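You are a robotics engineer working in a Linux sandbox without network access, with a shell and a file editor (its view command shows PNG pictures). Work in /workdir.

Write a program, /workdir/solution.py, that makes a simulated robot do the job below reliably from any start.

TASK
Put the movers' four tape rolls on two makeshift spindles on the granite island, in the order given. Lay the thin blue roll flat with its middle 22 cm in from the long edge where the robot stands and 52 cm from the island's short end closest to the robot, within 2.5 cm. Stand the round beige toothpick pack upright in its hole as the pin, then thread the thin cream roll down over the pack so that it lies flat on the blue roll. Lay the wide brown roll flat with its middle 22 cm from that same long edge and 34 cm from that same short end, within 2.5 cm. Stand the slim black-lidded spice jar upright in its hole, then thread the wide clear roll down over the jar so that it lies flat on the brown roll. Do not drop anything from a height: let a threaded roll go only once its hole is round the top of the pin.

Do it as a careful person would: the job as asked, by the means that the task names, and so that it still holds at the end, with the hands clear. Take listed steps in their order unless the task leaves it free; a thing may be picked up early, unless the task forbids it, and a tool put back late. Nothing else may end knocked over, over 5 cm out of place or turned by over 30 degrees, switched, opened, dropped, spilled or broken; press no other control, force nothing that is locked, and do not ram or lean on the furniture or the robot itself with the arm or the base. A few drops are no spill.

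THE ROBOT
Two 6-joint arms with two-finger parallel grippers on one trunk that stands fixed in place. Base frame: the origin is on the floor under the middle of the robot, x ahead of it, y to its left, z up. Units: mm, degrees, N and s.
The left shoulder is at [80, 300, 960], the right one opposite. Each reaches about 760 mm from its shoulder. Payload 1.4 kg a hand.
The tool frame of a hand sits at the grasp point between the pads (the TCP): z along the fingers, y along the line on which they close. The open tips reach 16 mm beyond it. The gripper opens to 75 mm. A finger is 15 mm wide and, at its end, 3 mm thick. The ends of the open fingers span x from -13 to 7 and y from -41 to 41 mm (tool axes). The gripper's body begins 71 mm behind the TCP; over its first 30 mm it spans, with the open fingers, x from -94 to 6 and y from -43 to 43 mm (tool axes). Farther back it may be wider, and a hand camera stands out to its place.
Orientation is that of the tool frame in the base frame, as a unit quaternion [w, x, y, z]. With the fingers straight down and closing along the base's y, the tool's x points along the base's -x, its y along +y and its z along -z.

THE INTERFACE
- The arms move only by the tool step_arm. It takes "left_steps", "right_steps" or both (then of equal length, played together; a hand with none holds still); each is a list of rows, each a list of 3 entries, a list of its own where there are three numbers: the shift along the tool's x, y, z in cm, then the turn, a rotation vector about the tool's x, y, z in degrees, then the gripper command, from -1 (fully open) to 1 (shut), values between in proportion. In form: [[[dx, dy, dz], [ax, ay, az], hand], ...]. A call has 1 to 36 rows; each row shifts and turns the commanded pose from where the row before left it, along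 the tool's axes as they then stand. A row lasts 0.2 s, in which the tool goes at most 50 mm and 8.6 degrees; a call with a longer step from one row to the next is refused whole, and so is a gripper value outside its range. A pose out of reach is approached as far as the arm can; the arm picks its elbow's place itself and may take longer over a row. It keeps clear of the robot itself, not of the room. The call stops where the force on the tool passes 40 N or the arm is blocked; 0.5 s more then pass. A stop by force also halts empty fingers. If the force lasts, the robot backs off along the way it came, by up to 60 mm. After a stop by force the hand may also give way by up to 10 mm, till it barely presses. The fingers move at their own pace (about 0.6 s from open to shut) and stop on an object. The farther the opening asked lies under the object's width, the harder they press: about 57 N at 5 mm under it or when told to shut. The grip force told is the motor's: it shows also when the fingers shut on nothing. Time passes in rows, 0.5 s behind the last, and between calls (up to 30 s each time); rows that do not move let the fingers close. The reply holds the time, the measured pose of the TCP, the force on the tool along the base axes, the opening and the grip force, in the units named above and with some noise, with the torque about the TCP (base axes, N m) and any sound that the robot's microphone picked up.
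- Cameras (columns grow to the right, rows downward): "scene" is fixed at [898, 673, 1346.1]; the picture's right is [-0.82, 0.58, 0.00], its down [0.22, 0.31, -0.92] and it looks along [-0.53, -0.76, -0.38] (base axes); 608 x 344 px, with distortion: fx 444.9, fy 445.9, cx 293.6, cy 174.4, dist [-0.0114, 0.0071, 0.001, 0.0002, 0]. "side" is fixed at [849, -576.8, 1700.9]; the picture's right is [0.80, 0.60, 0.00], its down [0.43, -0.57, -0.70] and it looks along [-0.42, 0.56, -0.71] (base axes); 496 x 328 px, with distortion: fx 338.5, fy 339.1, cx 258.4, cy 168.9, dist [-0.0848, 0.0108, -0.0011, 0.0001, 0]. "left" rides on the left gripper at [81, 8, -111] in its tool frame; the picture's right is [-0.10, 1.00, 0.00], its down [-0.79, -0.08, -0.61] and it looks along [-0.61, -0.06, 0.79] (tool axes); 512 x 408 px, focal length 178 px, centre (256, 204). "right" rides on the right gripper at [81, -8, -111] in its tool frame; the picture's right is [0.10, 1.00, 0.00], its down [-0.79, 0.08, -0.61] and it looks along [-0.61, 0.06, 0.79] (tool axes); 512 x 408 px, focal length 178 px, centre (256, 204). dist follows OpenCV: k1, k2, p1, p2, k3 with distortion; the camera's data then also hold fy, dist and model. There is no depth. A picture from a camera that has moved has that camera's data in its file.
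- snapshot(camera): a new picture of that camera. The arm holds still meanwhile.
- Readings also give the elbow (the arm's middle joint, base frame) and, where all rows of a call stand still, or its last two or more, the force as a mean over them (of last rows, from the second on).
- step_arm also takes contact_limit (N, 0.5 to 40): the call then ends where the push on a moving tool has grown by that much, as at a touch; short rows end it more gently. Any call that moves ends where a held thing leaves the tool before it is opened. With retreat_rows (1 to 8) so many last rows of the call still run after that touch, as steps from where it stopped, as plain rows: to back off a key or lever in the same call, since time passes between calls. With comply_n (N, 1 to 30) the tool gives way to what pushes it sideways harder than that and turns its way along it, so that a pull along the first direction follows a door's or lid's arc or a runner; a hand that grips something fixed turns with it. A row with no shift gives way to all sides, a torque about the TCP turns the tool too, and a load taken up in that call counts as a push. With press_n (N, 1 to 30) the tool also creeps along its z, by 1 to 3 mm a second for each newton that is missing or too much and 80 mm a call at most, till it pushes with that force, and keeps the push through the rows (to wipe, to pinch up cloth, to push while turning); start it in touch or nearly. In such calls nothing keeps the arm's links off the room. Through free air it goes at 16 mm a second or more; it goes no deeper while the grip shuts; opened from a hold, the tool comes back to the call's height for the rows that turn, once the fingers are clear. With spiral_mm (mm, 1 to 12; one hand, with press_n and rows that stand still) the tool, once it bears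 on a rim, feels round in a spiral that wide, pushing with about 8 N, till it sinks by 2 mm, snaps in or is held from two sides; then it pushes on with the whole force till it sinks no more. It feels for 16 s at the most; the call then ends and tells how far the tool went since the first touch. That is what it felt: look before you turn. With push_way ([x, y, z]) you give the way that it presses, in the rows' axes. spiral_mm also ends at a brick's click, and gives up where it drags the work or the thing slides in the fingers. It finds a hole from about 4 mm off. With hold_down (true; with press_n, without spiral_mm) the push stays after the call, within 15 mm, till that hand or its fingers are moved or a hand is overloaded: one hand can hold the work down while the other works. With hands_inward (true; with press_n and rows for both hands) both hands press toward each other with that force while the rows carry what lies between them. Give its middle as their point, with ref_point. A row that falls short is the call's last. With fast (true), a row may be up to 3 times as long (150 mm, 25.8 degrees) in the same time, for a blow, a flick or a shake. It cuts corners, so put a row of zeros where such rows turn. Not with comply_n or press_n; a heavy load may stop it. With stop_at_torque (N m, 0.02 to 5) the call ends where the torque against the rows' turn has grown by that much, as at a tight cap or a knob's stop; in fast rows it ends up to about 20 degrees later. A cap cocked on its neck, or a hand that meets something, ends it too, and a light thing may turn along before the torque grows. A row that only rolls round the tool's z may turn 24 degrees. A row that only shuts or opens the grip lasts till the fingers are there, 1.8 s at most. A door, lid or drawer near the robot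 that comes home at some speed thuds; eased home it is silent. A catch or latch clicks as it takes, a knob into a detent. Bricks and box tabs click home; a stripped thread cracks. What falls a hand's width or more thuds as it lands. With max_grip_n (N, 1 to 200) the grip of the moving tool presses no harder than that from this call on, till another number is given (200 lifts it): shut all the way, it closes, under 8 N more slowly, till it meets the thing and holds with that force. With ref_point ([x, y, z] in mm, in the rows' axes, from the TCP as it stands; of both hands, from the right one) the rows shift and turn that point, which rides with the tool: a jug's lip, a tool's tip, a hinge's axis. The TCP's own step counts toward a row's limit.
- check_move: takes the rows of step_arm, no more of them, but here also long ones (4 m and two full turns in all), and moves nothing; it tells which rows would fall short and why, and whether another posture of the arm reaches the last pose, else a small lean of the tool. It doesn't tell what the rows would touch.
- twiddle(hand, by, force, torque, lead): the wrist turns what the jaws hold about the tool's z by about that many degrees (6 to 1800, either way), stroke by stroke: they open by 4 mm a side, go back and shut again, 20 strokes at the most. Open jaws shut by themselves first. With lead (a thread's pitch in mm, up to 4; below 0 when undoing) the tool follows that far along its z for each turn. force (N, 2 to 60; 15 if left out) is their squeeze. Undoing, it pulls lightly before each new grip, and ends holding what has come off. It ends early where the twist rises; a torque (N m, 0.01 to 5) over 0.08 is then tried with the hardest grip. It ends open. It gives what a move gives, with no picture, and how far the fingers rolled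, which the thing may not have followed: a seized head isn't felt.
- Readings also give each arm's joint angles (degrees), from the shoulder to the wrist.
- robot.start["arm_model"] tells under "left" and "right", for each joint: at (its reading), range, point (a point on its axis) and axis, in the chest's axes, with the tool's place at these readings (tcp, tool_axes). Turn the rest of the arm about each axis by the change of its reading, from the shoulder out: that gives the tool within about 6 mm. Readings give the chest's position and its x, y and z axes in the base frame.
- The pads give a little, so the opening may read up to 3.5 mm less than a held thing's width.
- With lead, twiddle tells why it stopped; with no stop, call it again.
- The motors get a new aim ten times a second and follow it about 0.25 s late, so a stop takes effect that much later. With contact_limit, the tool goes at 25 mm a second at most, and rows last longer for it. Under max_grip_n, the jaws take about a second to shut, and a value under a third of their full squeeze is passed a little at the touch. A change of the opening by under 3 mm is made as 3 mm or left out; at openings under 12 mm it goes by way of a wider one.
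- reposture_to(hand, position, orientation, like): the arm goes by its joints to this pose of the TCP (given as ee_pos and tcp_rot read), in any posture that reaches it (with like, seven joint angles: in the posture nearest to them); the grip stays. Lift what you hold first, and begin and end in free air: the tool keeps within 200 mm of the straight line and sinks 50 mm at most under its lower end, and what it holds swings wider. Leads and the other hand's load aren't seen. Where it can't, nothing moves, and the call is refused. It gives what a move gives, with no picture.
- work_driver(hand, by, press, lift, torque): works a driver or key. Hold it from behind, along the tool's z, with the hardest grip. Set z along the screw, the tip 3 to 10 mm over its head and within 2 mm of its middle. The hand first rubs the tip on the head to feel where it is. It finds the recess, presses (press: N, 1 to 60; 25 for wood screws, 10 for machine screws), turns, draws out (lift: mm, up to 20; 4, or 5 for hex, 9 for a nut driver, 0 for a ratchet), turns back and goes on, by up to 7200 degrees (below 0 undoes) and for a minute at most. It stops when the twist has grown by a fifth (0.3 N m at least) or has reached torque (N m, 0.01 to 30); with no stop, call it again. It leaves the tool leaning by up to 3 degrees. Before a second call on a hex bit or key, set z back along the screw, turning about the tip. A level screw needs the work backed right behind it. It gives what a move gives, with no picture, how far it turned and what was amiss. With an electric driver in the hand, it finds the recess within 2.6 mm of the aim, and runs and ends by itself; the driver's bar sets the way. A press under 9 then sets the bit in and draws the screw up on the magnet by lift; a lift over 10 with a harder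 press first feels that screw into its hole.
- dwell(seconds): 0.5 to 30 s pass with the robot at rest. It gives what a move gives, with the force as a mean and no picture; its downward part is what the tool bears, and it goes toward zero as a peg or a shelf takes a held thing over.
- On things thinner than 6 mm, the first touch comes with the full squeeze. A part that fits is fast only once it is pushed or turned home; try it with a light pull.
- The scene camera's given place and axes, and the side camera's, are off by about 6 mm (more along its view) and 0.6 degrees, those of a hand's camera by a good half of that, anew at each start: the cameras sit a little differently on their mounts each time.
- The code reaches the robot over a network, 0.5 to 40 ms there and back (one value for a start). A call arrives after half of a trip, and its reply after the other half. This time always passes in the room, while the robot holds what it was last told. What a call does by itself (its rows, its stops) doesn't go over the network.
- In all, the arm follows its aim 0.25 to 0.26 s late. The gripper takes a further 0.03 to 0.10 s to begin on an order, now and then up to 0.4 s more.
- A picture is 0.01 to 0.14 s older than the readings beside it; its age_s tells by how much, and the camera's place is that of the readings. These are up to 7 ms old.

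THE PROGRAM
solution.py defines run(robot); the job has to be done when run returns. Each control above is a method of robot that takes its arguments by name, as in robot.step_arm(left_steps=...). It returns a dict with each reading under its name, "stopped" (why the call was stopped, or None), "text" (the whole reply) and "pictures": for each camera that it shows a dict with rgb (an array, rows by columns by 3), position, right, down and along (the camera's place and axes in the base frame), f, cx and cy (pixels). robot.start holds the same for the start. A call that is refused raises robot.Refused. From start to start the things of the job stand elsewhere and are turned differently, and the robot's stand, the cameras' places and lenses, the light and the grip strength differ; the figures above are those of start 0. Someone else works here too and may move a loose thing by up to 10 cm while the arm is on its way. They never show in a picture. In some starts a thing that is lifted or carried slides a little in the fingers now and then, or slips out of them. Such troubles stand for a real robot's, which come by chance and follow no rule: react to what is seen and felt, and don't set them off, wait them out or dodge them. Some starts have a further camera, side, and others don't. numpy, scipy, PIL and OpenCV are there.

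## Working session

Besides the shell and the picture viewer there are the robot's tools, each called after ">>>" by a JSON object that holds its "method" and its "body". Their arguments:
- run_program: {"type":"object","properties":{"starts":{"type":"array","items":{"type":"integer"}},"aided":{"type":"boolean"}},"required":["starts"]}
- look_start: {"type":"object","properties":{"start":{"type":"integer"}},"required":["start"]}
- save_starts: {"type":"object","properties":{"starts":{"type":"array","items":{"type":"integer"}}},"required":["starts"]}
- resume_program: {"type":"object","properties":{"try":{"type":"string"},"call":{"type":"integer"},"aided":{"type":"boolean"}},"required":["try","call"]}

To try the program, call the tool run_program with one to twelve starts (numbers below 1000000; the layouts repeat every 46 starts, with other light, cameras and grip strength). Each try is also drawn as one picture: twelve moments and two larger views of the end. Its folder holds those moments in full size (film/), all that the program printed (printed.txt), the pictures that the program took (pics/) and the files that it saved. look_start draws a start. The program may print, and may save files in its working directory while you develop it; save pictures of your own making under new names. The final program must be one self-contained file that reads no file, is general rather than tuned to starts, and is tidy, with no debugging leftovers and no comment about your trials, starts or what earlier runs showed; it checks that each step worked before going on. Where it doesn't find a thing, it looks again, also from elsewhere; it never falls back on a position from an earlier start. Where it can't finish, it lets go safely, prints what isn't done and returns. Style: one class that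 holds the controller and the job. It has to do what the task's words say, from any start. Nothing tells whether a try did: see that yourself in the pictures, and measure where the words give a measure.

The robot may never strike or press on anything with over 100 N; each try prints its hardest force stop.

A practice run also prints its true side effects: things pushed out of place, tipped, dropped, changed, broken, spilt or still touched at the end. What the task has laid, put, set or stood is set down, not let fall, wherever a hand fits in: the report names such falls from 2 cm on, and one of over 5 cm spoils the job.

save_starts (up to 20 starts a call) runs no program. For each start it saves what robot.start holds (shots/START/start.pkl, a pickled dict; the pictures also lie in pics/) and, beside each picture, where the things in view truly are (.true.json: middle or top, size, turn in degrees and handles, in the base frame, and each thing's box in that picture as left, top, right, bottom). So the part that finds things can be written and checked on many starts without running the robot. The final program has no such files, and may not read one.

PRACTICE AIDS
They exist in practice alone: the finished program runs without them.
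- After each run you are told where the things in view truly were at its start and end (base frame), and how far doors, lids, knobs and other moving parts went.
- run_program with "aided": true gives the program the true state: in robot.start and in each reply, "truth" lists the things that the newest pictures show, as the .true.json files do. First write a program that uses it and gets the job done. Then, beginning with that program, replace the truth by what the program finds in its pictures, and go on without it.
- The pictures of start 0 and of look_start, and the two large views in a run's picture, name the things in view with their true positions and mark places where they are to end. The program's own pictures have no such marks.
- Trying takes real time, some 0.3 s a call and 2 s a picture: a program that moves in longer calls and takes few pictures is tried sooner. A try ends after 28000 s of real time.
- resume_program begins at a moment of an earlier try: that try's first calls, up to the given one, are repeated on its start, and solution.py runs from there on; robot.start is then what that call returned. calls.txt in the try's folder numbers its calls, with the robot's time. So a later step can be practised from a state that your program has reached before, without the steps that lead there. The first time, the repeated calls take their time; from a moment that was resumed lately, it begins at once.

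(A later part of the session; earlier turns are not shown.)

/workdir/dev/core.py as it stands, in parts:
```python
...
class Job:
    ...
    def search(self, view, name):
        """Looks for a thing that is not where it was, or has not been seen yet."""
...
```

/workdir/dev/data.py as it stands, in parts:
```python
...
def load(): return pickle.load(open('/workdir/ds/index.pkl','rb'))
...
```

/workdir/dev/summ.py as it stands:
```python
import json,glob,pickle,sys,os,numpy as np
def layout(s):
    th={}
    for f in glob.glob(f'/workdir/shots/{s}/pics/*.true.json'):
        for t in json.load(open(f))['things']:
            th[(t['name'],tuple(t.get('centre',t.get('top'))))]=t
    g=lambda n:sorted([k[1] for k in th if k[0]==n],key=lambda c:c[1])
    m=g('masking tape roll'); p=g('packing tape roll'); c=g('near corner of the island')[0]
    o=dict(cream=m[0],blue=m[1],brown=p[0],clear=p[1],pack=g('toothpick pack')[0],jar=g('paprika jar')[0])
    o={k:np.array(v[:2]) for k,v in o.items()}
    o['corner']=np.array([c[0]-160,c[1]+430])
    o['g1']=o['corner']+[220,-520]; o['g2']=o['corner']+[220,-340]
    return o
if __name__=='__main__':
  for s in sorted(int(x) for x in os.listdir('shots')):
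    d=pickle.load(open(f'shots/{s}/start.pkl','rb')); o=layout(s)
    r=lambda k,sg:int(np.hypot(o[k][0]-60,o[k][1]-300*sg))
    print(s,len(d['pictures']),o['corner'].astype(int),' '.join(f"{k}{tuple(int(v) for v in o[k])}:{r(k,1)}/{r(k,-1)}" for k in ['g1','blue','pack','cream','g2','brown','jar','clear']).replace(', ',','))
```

```bash
cd /workdir; grep "^le" ds/007_start27.txt | cut -c1-150 | sed 's/abs.*tilt//' ; grep -n -A14 "^brown" runs/007_start27/notes.txt | cut -c1-200; grep -A9 "^jar" runs/007_start27/notes.txt | cut -c1-200
```

```text
le survey         abs[ 2.1 -5.7] corner[1.7 0.8] H[-0.7 -5.4 -1.3  3.1  2.6  1.2] | clear:0.71/0.49/4 brown:0.64/0.55/1 blue:0.63/0.55/4 cream:0.61/0.
le brown far       0/0 H[-4.2  2.9 -6.1  1.   3.7  1.7] | brown:0.68/0.61/17 clear:0.80/0.6
le brown near      0/0 H[-3.3  3.1 -7.1  0.7  3.9  1.7] | brown:0.63/0.59/0 clear:0.77/0.57
le brown at        0/0 H[-2.9  2.7 -7.1  0.9  4.   1.7] | brown:0.54/0.51/0 cream:0.61/0.55
le brown shut      1/1 H[-2.8  2.5 -7.2  0.9  4.1  1.8] | brown:0.56/0.51/1 clear:0.74/0.61
le brown lifted    2/2 H[-2.8  2.7 -6.9  0.8  4.   1.8] | brown:0.57/0.50/0 clear:0.80/0.59
le brown over      3/3 H[ -4.8   5.9 -13.7  -0.    4.6   2.5] | brown:0.60/0.51/0 cream:0.66/
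le brown aligned   2/2 H[ -5.9   6.5 -11.5  -0.1   4.3   2.5] | brown:0.60/0.48/0 cream:0.5
le brown down      1/0 H[ -3.8   6.2 -10.7  -0.2   4.5   2.5] | brown:0.56/0.51/1 cream:0.4
le brown open      0/0 H[ -3.6   5.8 -10.1  -0.1   4.4   2.5] | brown:0.52/0.46/0 cream:0.4
le brown done      0/0 H[ 6.6  3.3 12.9 -0.   1.3  2.3] | brown:0.14/0.10/-1! clear:0.46/0.
le jar far         0/0 H[  1.1  -0.1 -17.3  -0.    4.5   2.4] | jar:0.13/0.20/-1! brown:0.42/0.2
le jar near        0/0 H[  1.6  -0.1 -19.   -0.2   4.4   2.2] | clear:0.50/0.56/2 jar:0.53/0.48/
le jar at          0/0 H[  0.4   0.4 -19.9  -0.1   4.8   2.2] | jar:0.51/0.52/6 clear- cream- br
le jar shut        4/0 H[  0.4   0.3 -19.7  -0.1   4.8   2.2] | jar:0.45/0.55/2 clear- cream-
le jar lifted      1/4 H[  0.4   0.3 -19.1  -0.1   4.8   2.2] | jar:0.50/0.54/0 clear- brown- cr
le jar over        1/5 H[  1.5   4.6 -19.2  -0.    4.1   2.3] | brown:0.62/0.40/0 cream:0.74/
le jar aligned     1/5 H[  2.3   5.  -18.7  -0.    4.4   2.3] | brown:0.66/0.53/1 cream:0.75/
le jar down        1/1 H[  3.4   4.9 -18.6  -0.3   4.5   2.5] | brown:0.54/0.45/1 cream:0.54/0.
le jar open        0/0 H[  3.7   4.3 -18.4  -0.3   4.6   2.5] | brown:0.54/0.50/0 cream:0.53/0.
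le jar done        0/0 H[  3.5   3.2 -17.3  -0.3   4.6   2.5] | brown:0.67/0.56/1 cream:0.75/0.
le clear far       0/0 H[  0.1  -2.7 -11.6   1.2   4.2   2.1] | clear:0.86/0.61/7 brown:0.53/
le clear near      0/0 H[ -0.5  -1.8 -12.6   1.1   4.    2.2] | clear:0.74/0.58/1 brown- crea
le clear at        0/0 H[ -0.1  -2.  -12.7   1.    4.1   2.3] | clear:0.63/0.50/0 cream- brow
le clear shut      1/1 H[ -0.1  -2.  -12.6   1.    4.    2.3] | clear:0.62/0.51/3 cream- brow
le clear lifted    0/1 H[ -0.1  -1.9 -12.3   1.    4.    2.3] | clear:0.67/0.48/6 brown- crea
le clear over      2/2 H[ -1.8   4.8 -13.8   0.1   4.3   2.4] | clear:0.68/0.51/2 brown:0.55/
le clear aligned   2/3 H[ -2.8   5.8 -15.8   0.2   4.4   2.5] | clear:0.68/0.53/1 brown:0.45/
le clear down      4/3 H[ -1.1   4.4 -12.3   0.2   4.3   2.6] | clear:0.65/0.42/1 brown:0.51/0.5
le clear open      0/0 H[ -0.6   4.4 -12.4   0.2   4.3   2.7] | clear:0.68/0.43/1 brown:0.47/0.
le clear done      0/0 H[ -1.3   4.8 -12.4  -0.2   4.1   2.6] | clear:0.80/0.53/1 cream:0.77/
le end            abs[ 2.3 -4.1] corner[0.7 2. ] H[-1.  -0.7 -5.6  3.   1.7  1.5] | cream:0.53/0.63/23 blue:0.59/0.78/0 brown:0.36/0.68/4 pack:0.37/0.
37:brown namespace(cost=np.float64(7.5000388387154455), hand='left', side=1, tilt=35, pick=np.float64(-7.715147621468982), put=np.float64(-6.51122380055001), ends=[[0.0, -7.7, 124.2, 36.4], [0.5, -6.5
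38-  settle brown far 3 [0.5 0.9 2.5] cmd [-1.  -1.7 -0.4] F [3.0, 0.5, 0.7] w 46.0
39-  settle brown near 1 [-0.   0.5  0.6] cmd [-0.6 -0.1 -3.4] F [1.4, 0.2, 4.1] w 46.0
40-  grip 20.9 57.8
41-  in hand [ 24.7 -41.2  35.3] expected [ 25.6 -41.5  34.8] tilt 2 w 20.9
42-  settle brown over 2 [-0.1  0.4  0.7] cmd [ 3.9 -3.2  6. ] F [-10.9, 3.4, -6.0] w 20.9
43-  over [-4.  2. 21.] 2
44-  settle brown aligned 3 [-1.3  0.3  0.3] cmd [-1.8 -2.4  8.3] F [15.2, -3.8, 3.6] w 20.9
45-  down [ 4. -1.  0.] 0
46-  grip 35.0 0.0
47-  open [ 4. -1.  0.] 0
48-  done [ 4. -1.  0.] 0
49-jar namespace(cost=np.float64(13.0), hand='left', side=0, tilt=65, pick=np.float64(-3.6801242138616677), put=np.float64(-16.51122380055001), ends=[[0.0, -3.7, 25.0, 32.1], [0.0, -16.5, 93.5, 48.0]]
50-  settle jar far 3 [ 1.  -0.5  6.7] cmd [0.6 1.5 3.9] F [2.5, -1.5, -1.3] w 74.9
51-  settle jar near 1 [ 0.1 -0.1 -1.3] cmd [ 0.8  0.7 -5. ] F [4.3, -0.7, 1.7] w 74.9
jar namespace(cost=np.float64(13.0), hand='left', side=0, tilt=65, pick=np.float64(-3.6801242138616677), put=np.float64(-16.51122380055001), ends=[[0.0, -3.7, 25.0, 32.1], [0.0, -16.5, 93.5, 48.0]], j
  settle jar far 3 [ 1.  -0.5  6.7] cmd [0.6 1.5 3.9] F [2.5, -1.5, -1.3] w 74.9
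  settle jar near 1 [ 0.1 -0.1 -1.3] cmd [ 0.8  0.7 -5. ] F [4.3, -0.7, 1.7] w 74.9
  grip 42.2 58.1
  in hand [79.2  3.1 39.8] expected [80.7  3.2 35.5] tilt 4 w 42.2
  settle jar over 0 [ 2.3 -2.4 25.3] cmd [0. 0. 0.] F [6.2, -1.8, 0.5] w 42.2
  over [-7.  5. 36.] 5
  settle jar aligned 1 [-1.4 -0.8  0.6] cmd [-1.6 -1.6  0.7] F [3.3, 0.4, 1.6] w 42.2
  down [-2.  2.  0.] 1
  grip 56.2 0.1
```

```bash
cd /workdir; for r in 006_start0 006_start4 007_start16 007_start33 007_start6 007_start8 007_start3 007_start12 007_start21; do echo $r; grep "^le\|^ri" ds/$r.txt | grep "survey\|far\|aligned\|done\|end" | python3 -c "
import sys,re,numpy as np
np.set_printoptions(precision=0,suppress=True,linewidth=220)
R={'le':[],'ri':[]}
for l in sys.stdin:
    R[l[:2]].append([float(x) for x in re.search(r'H\[(.*?)\]',l).group(1).split()])
for k,v in R.items():
    v=np.array(v); print(' ',k,'z',v[:,2],'pitch',' '.join('%.1f'%x for x in v[:,4]))
"; done
```

```text
006_start0
  le z [4. 4. 4. 4. 3. 3. 4. 5. 3. 4. 6.] pitch -1.8 -1.6 -0.9 -0.8 -0.7 -0.8 -0.7 -1.0 -0.8 -0.6 -1.0
  ri z [5. 6. 6. 6. 8. 8. 8. 8. 6. 7. 7.] pitch -1.5 -1.8 -1.0 -1.2 -1.4 -0.9 -1.2 -1.7 -1.1 -1.2 -1.0
006_start4
  le z [4. 4. 2. 3. 2. 1. 2. 4. 2. 3. 6.] pitch -2.0 -1.0 -0.8 -0.8 0.2 -0.7 -0.4 -0.6 -0.5 -0.5 -1.4
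  ri z [ 1.  0. -2. -2. -0. -3. -1.  1. -3. -1.  0.] pitch 0.3 -0.0 0.1 0.1 0.2 0.3 0.2 -0.2 0.6 0.2 -0.0
007_start16
  le z [ 4.  1. -1.  2.  3.  0.  1.  5.] pitch -1.8 -1.0 0.2 0.1 -0.5 -0.3 -0.2 -1.2
  ri z [ 3. -1. -3. -3. -6. -8. -7. -4. -5. -5. -8. -8. -8.  3.] pitch 0.8 3.6 3.9 4.1 3.9 4.0 3.7 3.3 4.2 4.0 4.5 4.4 4.2 1.1
007_start33
  le z [ 1.  2. -0.  2. -1. -4. -3.  2. -2.  1.  4.] pitch -0.8 0.2 0.4 0.3 1.1 0.3 0.6 0.2 0.4 0.3 -0.4
  ri z [4. 6. 5. 6. 6. 5. 6. 7. 5. 6. 6.] pitch -2.5 -2.0 -1.6 -1.5 -1.5 -1.4 -1.7 -1.7 -1.5 -1.8 -1.8
007_start6
  le z [ 1.  4.  0.  1. -4. -4. -2. -1. -2.  0. -2.] pitch 2.2 1.3 0.3 0.2 0.9 1.0 1.2 0.8 0.2 0.3 1.3
  ri z [ 5.  3. -1.  0.  1. -1. -0.  1. -1. -1.  4.] pitch -0.1 0.5 0.9 0.9 0.8 1.1 0.9 0.5 0.8 0.7 -0.3
007_start8
  le z [1. 4. 3. 3. 2. 1. 2. 3. 2. 2. 1.] pitch 0.6 -0.1 -0.5 -0.7 -0.1 -0.5 -0.4 -0.5 -0.1 -0.6 0.2
  ri z [ 3.  0. -2. -0. -4. -6. -4. -2. -3. -2.  2.] pitch 0.6 1.8 1.8 1.8 1.8 2.0 1.8 1.7 1.9 1.8 0.7
007_start3
  le z [ -0.  -6.  -9.  -8.  -5. -10.  -8.  -1.] pitch 0.4 1.6 1.9 2.0 1.5 1.8 1.9 0.5
  ri z [-0.  0.  0.  0. -2. -3. -2. -1. -0.  0. -2. -2. -2. -2.] pitch 1.4 0.8 0.6 0.6 0.8 1.1 0.8 0.6 1.0 1.0 0.9 0.9 1.0 1.1
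007_start12
  le z [ 2. -0. -4. -2. -5. -7. -5. -2. -6. -3.  3.] pitch -0.4 0.7 1.6 1.4 1.7 1.5 1.8 1.2 1.6 1.7 -0.2
  ri z [4. 5. 5. 4. 4. 6. 3. 3. 3. 4. 3.] pitch -1.1 -1.4 -1.4 -1.2 -0.9 -1.1 -1.3 -1.1 -1.0 -1.1 -0.9
007_start21
  le z [-3. -7. -9. -7. -1. -2. -3. -7. -8. -7. -7. -6. -6. -6.] pitch 3.6 2.8 2.6 2.7 2.9 3.0 3.1 3.1 3.0 2.7 2.9 3.6 3.0 2.6
  ri z [ 7. 13. 45.  5. 13. 12. 14.  8.] pitch -3.1 -3.7 -8.1 -1.4 -3.3 -3.3 -3.3 -2.6
```

```bash
cd /workdir; python3 - <<'EOF'
import pickle,numpy as np
np.set_printoptions(precision=1,suppress=True,linewidth=200)
L=pickle.load(open('runs/007_start27/log.pkl','rb'))
on=False
for i,d in enumerate(L):
    if d['tag']=='brown down': on=True
    if d['tag']=='jar at': break
    if on:
        p=d['pictures'].get('left')
        print(i,d['tag'],d['clock'],d['left_ee_pos'],'aim',d['aim']['left'][:3,3],d['left_joint angles'],d['left_ft_force'],d['left_wrist_torque'],d['left_grip_width'], (p['position'],p.get('age_s')) if p else '')
EOF
grep "brown done\|jar far" ds/007_start27.txt; grep "pack" ds/007_start21.txt | cut -c1-420 | head -8
```

```text
133 brown down 105.6 [611.1, 173.2, 962.4] aim [608.1 171.1 971. ] [13.8, 49.4, 0.0, 42.0, 54.5, 94.5, 5.7] [15.2, -3.8, 3.6] [0.07, 0.04, -0.06] 20.9 (array([ 483.8,  195. , 1008.9]), 0.034)
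134 brown down 107.2 [610.1, 173.6, 961.3] aim [608.1 171.1 971. ] [13.8, 49.3, 0.0, 42.3, 54.5, 94.4, 5.7] [-1.7, 0.3, -2.4] [0.03, -0.11, -0.06] 35.0 
135 brown open 107.2 [610.1, 173.6, 961.3] aim [608.1 171.1 971. ] [13.8, 49.3, 0.0, 42.3, 54.5, 94.4, 5.7] [-1.7, 0.3, -2.4] [0.03, -0.11, -0.06] 35.0 (array([ 483.3,  195.7, 1008.4]), 0.038)
136 brown open 108.6 [606.2, 173.2, 995.4] aim [ 608.1  171.1 1006. ] [13.9, 57.3, 0.0, 18.8, 70.7, 94.4, 5.8] [-9.9, 3.7, -4.2] [0.04, 0.01, -0.07] 35.0 
137 brown open 109.7 [557.7, 179.2, 1018.0] aim [ 558.4  176.8 1031. ] [14.6, 36.9, 0.0, 50.1, 60.5, 94.6, 6.2] [12.7, -2.7, 3.8] [0.03, 0.11, -0.13] 35.0 
138 brown done 109.7 [557.7, 179.2, 1018.0] aim [ 558.4  176.8 1031. ] [14.6, 36.9, 0.0, 50.1, 60.5, 94.6, 6.2] [12.7, -2.7, 3.8] [0.03, 0.11, -0.13] 35.0 (array([ 432.1,  201.5, 1067.8]), 0.051)
139 brown done 112.0 [621.7, 263.3, 1064.1] aim [ 620.2  264.1 1072. ] [3.8, 20.9, 0.0, 82.3, 12.8, 90.3, 0.2] [6.0, -1.1, 2.1] [-0.04, 0.01, 0.06] 74.9 
140 jar far 112.0 [621.7, 263.3, 1064.1] aim [ 620.2  264.1 1072. ] [3.8, 20.9, 0.0, 82.3, 12.8, 90.3, 0.2] [6.0, -1.1, 2.1] [-0.04, 0.01, 0.06] 74.9 (array([ 487.8,  278.6, 1040.8]), 0.038)
141 jar far 113.3 [670.2, 259.8, 1017.0] aim [ 675.1  260.5 1017. ] [3.9, 32.6, 0.0, 76.2, 6.7, 90.3, 0.2] [-9.5, 0.8, -1.6] [0.0, 0.07, 0.04] 74.9 
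142 jar far 114.0 [677.4, 259.2, 1019.2] aim [ 680.   261.3 1017. ] [3.8, 34.0, 0.0, 74.1, 6.6, 90.3, 0.2] [-6.4, 0.3, -1.4] [-0.06, -0.03, 0.05] 74.9 
143 jar far 114.8 [677.3, 260.7, 1017.6] aim [ 677.7  262.6 1015.2] [3.7, 34.0, 0.0, 74.4, 6.5, 90.1, 0.2] [2.1, -0.4, 1.5] [-0.02, 0.04, 0.04] 74.9 
144 jar far 115.5 [675.0, 260.9, 1009.3] aim [ 675.6  262.4 1014.8] [3.7, 34.0, 0.0, 75.6, 6.1, 90.1, 0.2] [3.2, -1.5, 1.0] [-0.03, 0.06, 0.06] 74.9 
145 jar far 116.2 [674.1, 261.0, 1010.3] aim [ 675.7  262.1 1020.9] [3.7, 34.0, 0.0, 75.2, 6.7, 90.1, 0.2] [2.5, -1.5, -1.3] [0.01, -0.04, 0.09] 74.9 
146 jar near 116.2 [674.1, 261.0, 1010.3] aim [ 675.7  262.1 1020.9] [3.7, 34.0, 0.0, 75.2, 6.7, 90.1, 0.2] [2.5, -1.5, -1.3] [0.01, -0.04, 0.09] 74.9 (array([540.2, 276.5, 987.1]), 0.031)
147 jar near 117.7 [729.2, 256.3, 1008.2] aim [ 730.  257. 1002.] [3.8, 48.4, 0.0, 52.8, 13.0, 90.2, 0.2] [-10.1, 0.2, -1.8] [-0.03, -0.12, 0.02] 74.9 
148 jar near 118.7 [729.9, 257.1, 1003.3] aim [730.8 257.7 997. ] [3.7, 48.9, 0.0, 52.7, 12.9, 90.2, 0.2] [4.3, -0.7, 1.7] [0.0, 0.09, 0.03] 74.9 
le brown done     abs[ 1.8 -4.3] corner[-0.4  1.8] brown[-0.2  0.8 -0.1] tilt 0/0 H[ 6.6  3.3 12.9 -0.   1.3  2.3] | brown:0.14/0.10/-1! clear:0.46/0.17/-1! cream:0.22/0.11/-1! blue-0.02/0.05/-1! pack:0.01/0.08/-1! jar:0.10/0.22/-1! brown:0.70/0.61/7 clear:0.83/0.62/1 cream:0.71/0.62/1 blue:0.65/0.53/1 pack:0.56/0.53/3 jar:0.52/0.57/0
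le jar far        abs[ 1.9 -4.3] corner[-0.4  1.9] jar[2.  1.4 0.4] tilt 0/0 H[  1.1  -0.1 -17.3  -0.    4.5   2.4] | jar:0.13/0.20/-1! brown:0.42/0.20/-1! clear- cream- pack- blue- jar:0.57/0.52/6 brown:0.67/0.62/2 clear:0.57/0.63/3 cream- pack- blue-
sc survey         abs[-2.4  4.9] corner[ 2.7 -6. ] H[ 1.8 -0.1  6.   0.5  0.  -0. ] | blue?:0.64/0.58/-1 brown?:0.78/0.58/-1 clear?:0.66/0.54/-1 jar?:0.62/0.59/-1 cream?:0.84/0.65/-1 pack?:0.55/0.78/-1 long edge?:0.77/0.77/-1 short end?:0.66/0.69/-1
ri survey         abs[2.9 7.7] corner[ 2.5 -4.7] H[-2.3 -0.9  7.4  1.8 -3.1  0.2] | blue:0.62/0.62/4 brown:0.82/0.55/2 clear:0.81/0.50/3 cream:0.57/0.59/0 jar:0.40/0.63/1 pack- long edge:0.72/0.87/0 short end:0.56/0.74/0
le survey         abs[3.5 4.1] corner[ 1.2 -4.2] H[-0.8  4.3 -2.6 -0.2  3.6  5.8] | brown:0.66/0.68/5 blue:0.65/0.65/4 clear:0.75/0.71/0 cream:0.64/0.49/0 jar:0.55/0.64/1 pack- long edge:0.94/0.94/0 short end:0.84/0.91/0
si survey         abs[3.1 4.5] corner[ 1.9 -5. ] H[ 1.2 -2.5  3.3  0.3 -0.2 -0.1] | cream:0.80/0.67/1 blue:0.66/0.60/0 brown:0.69/0.55/0 clear:0.72/0.65/0 pack:0.39/0.53/0 jar:0.49/0.60/0 long edge:0.66/0.70/1 short end:0.85/0.84/0
le blue far       abs[0.6 1.7] corner[ 3.6 -4.6] blue[-0.9 -1.1 -0. ] tilt 0/0 H[ 5.2 10.5 -6.8 -2.7  2.8  6.7] | blue:0.74/0.66/15 cream:0.66/0.62/2 pack:0.62/0.67/2 brown- clear- jar-
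le blue near      abs[1.  2.1] corner[ 3.4 -4.8] blue[-0.8 -1.2 -0.1] tilt 0/0 H[ 4.1  8.7 -8.3 -2.8  2.9  6.8] | blue:0.78/0.71/1 cream:0.68/0.65/0 pack:0.66/0.53/1 brown- clear- jar-
le blue at        abs[0.9 2.1] corner[ 3.5 -4.7] blue[-0.7 -1.3 -0.1] tilt 0/0 H[ 4.1  8.3 -7.1 -2.6  2.8  6.8] | blue:0.72/0.66/1 cream:0.38/0.64/0 pack:0.72/0.54/1 brown- clear- jar-
le blue shut      abs[1.4 2.3] corner[ 3.  -4.9] blue[-1.6  0.9 -0.6] tilt 7/8 H[ 4.   7.9 -7.7 -2.5  2.9  6.6] | blue:0.71/0.65/12 cream- pack:0.73/0.63/1 brown- clear- jar-
```

```bash
cd /workdir; python3 - <<'EOF'
import json,glob,numpy as np,sys
sys.path.insert(0,'dev')
from summ import layout
from collections import defaultdict
R=defaultdict(list)
for s in range(34):
    o=layout(s); th={}
    for f in glob.glob(f'shots/{s}/pics/*.true.json'):
        for t in json.load(open(f))['things']:
            if 'centre' in t: th[(t['name'],tuple(t['centre']))]=t
    for (n,c),t in th.items():
        if n in('masking tape roll','packing tape roll','toothpick pack','paprika jar') or c[2]<900: continue
        d={k:np.linalg.norm(o[k]-c[:2]) for k in('blue','cream','pack','brown','clear','jar')}; k=min(d,key=d.get)
        R[n].append((round(d[k]),k,s,tuple((np.array(c[:2])-o['corner']).astype(int).tolist()),t.get('size')))
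for n,v in R.items(): print(n,len(v),sorted(v)[:5])
EOF
```

```text
drinking glass 22 [(200, 'cream', 4, (340, -930), [70.0, 68.0, 110.0]), (211, 'cream', 19, (340, -930), [70.0, 68.0, 110.0]), (213, 'cream', 10, (340, -930), [70.0, 68.0, 110.0]), (216, 'cream', 9, (340, -930), [70.0, 68.0, 110.0]), (220, 'cream', 8, (340, -930), [70.0, 68.0, 110.0])]
permanent marker 1 [(465, 'cream', 21, (298, -1222), [17.0, 17.0, 125.0])]
```

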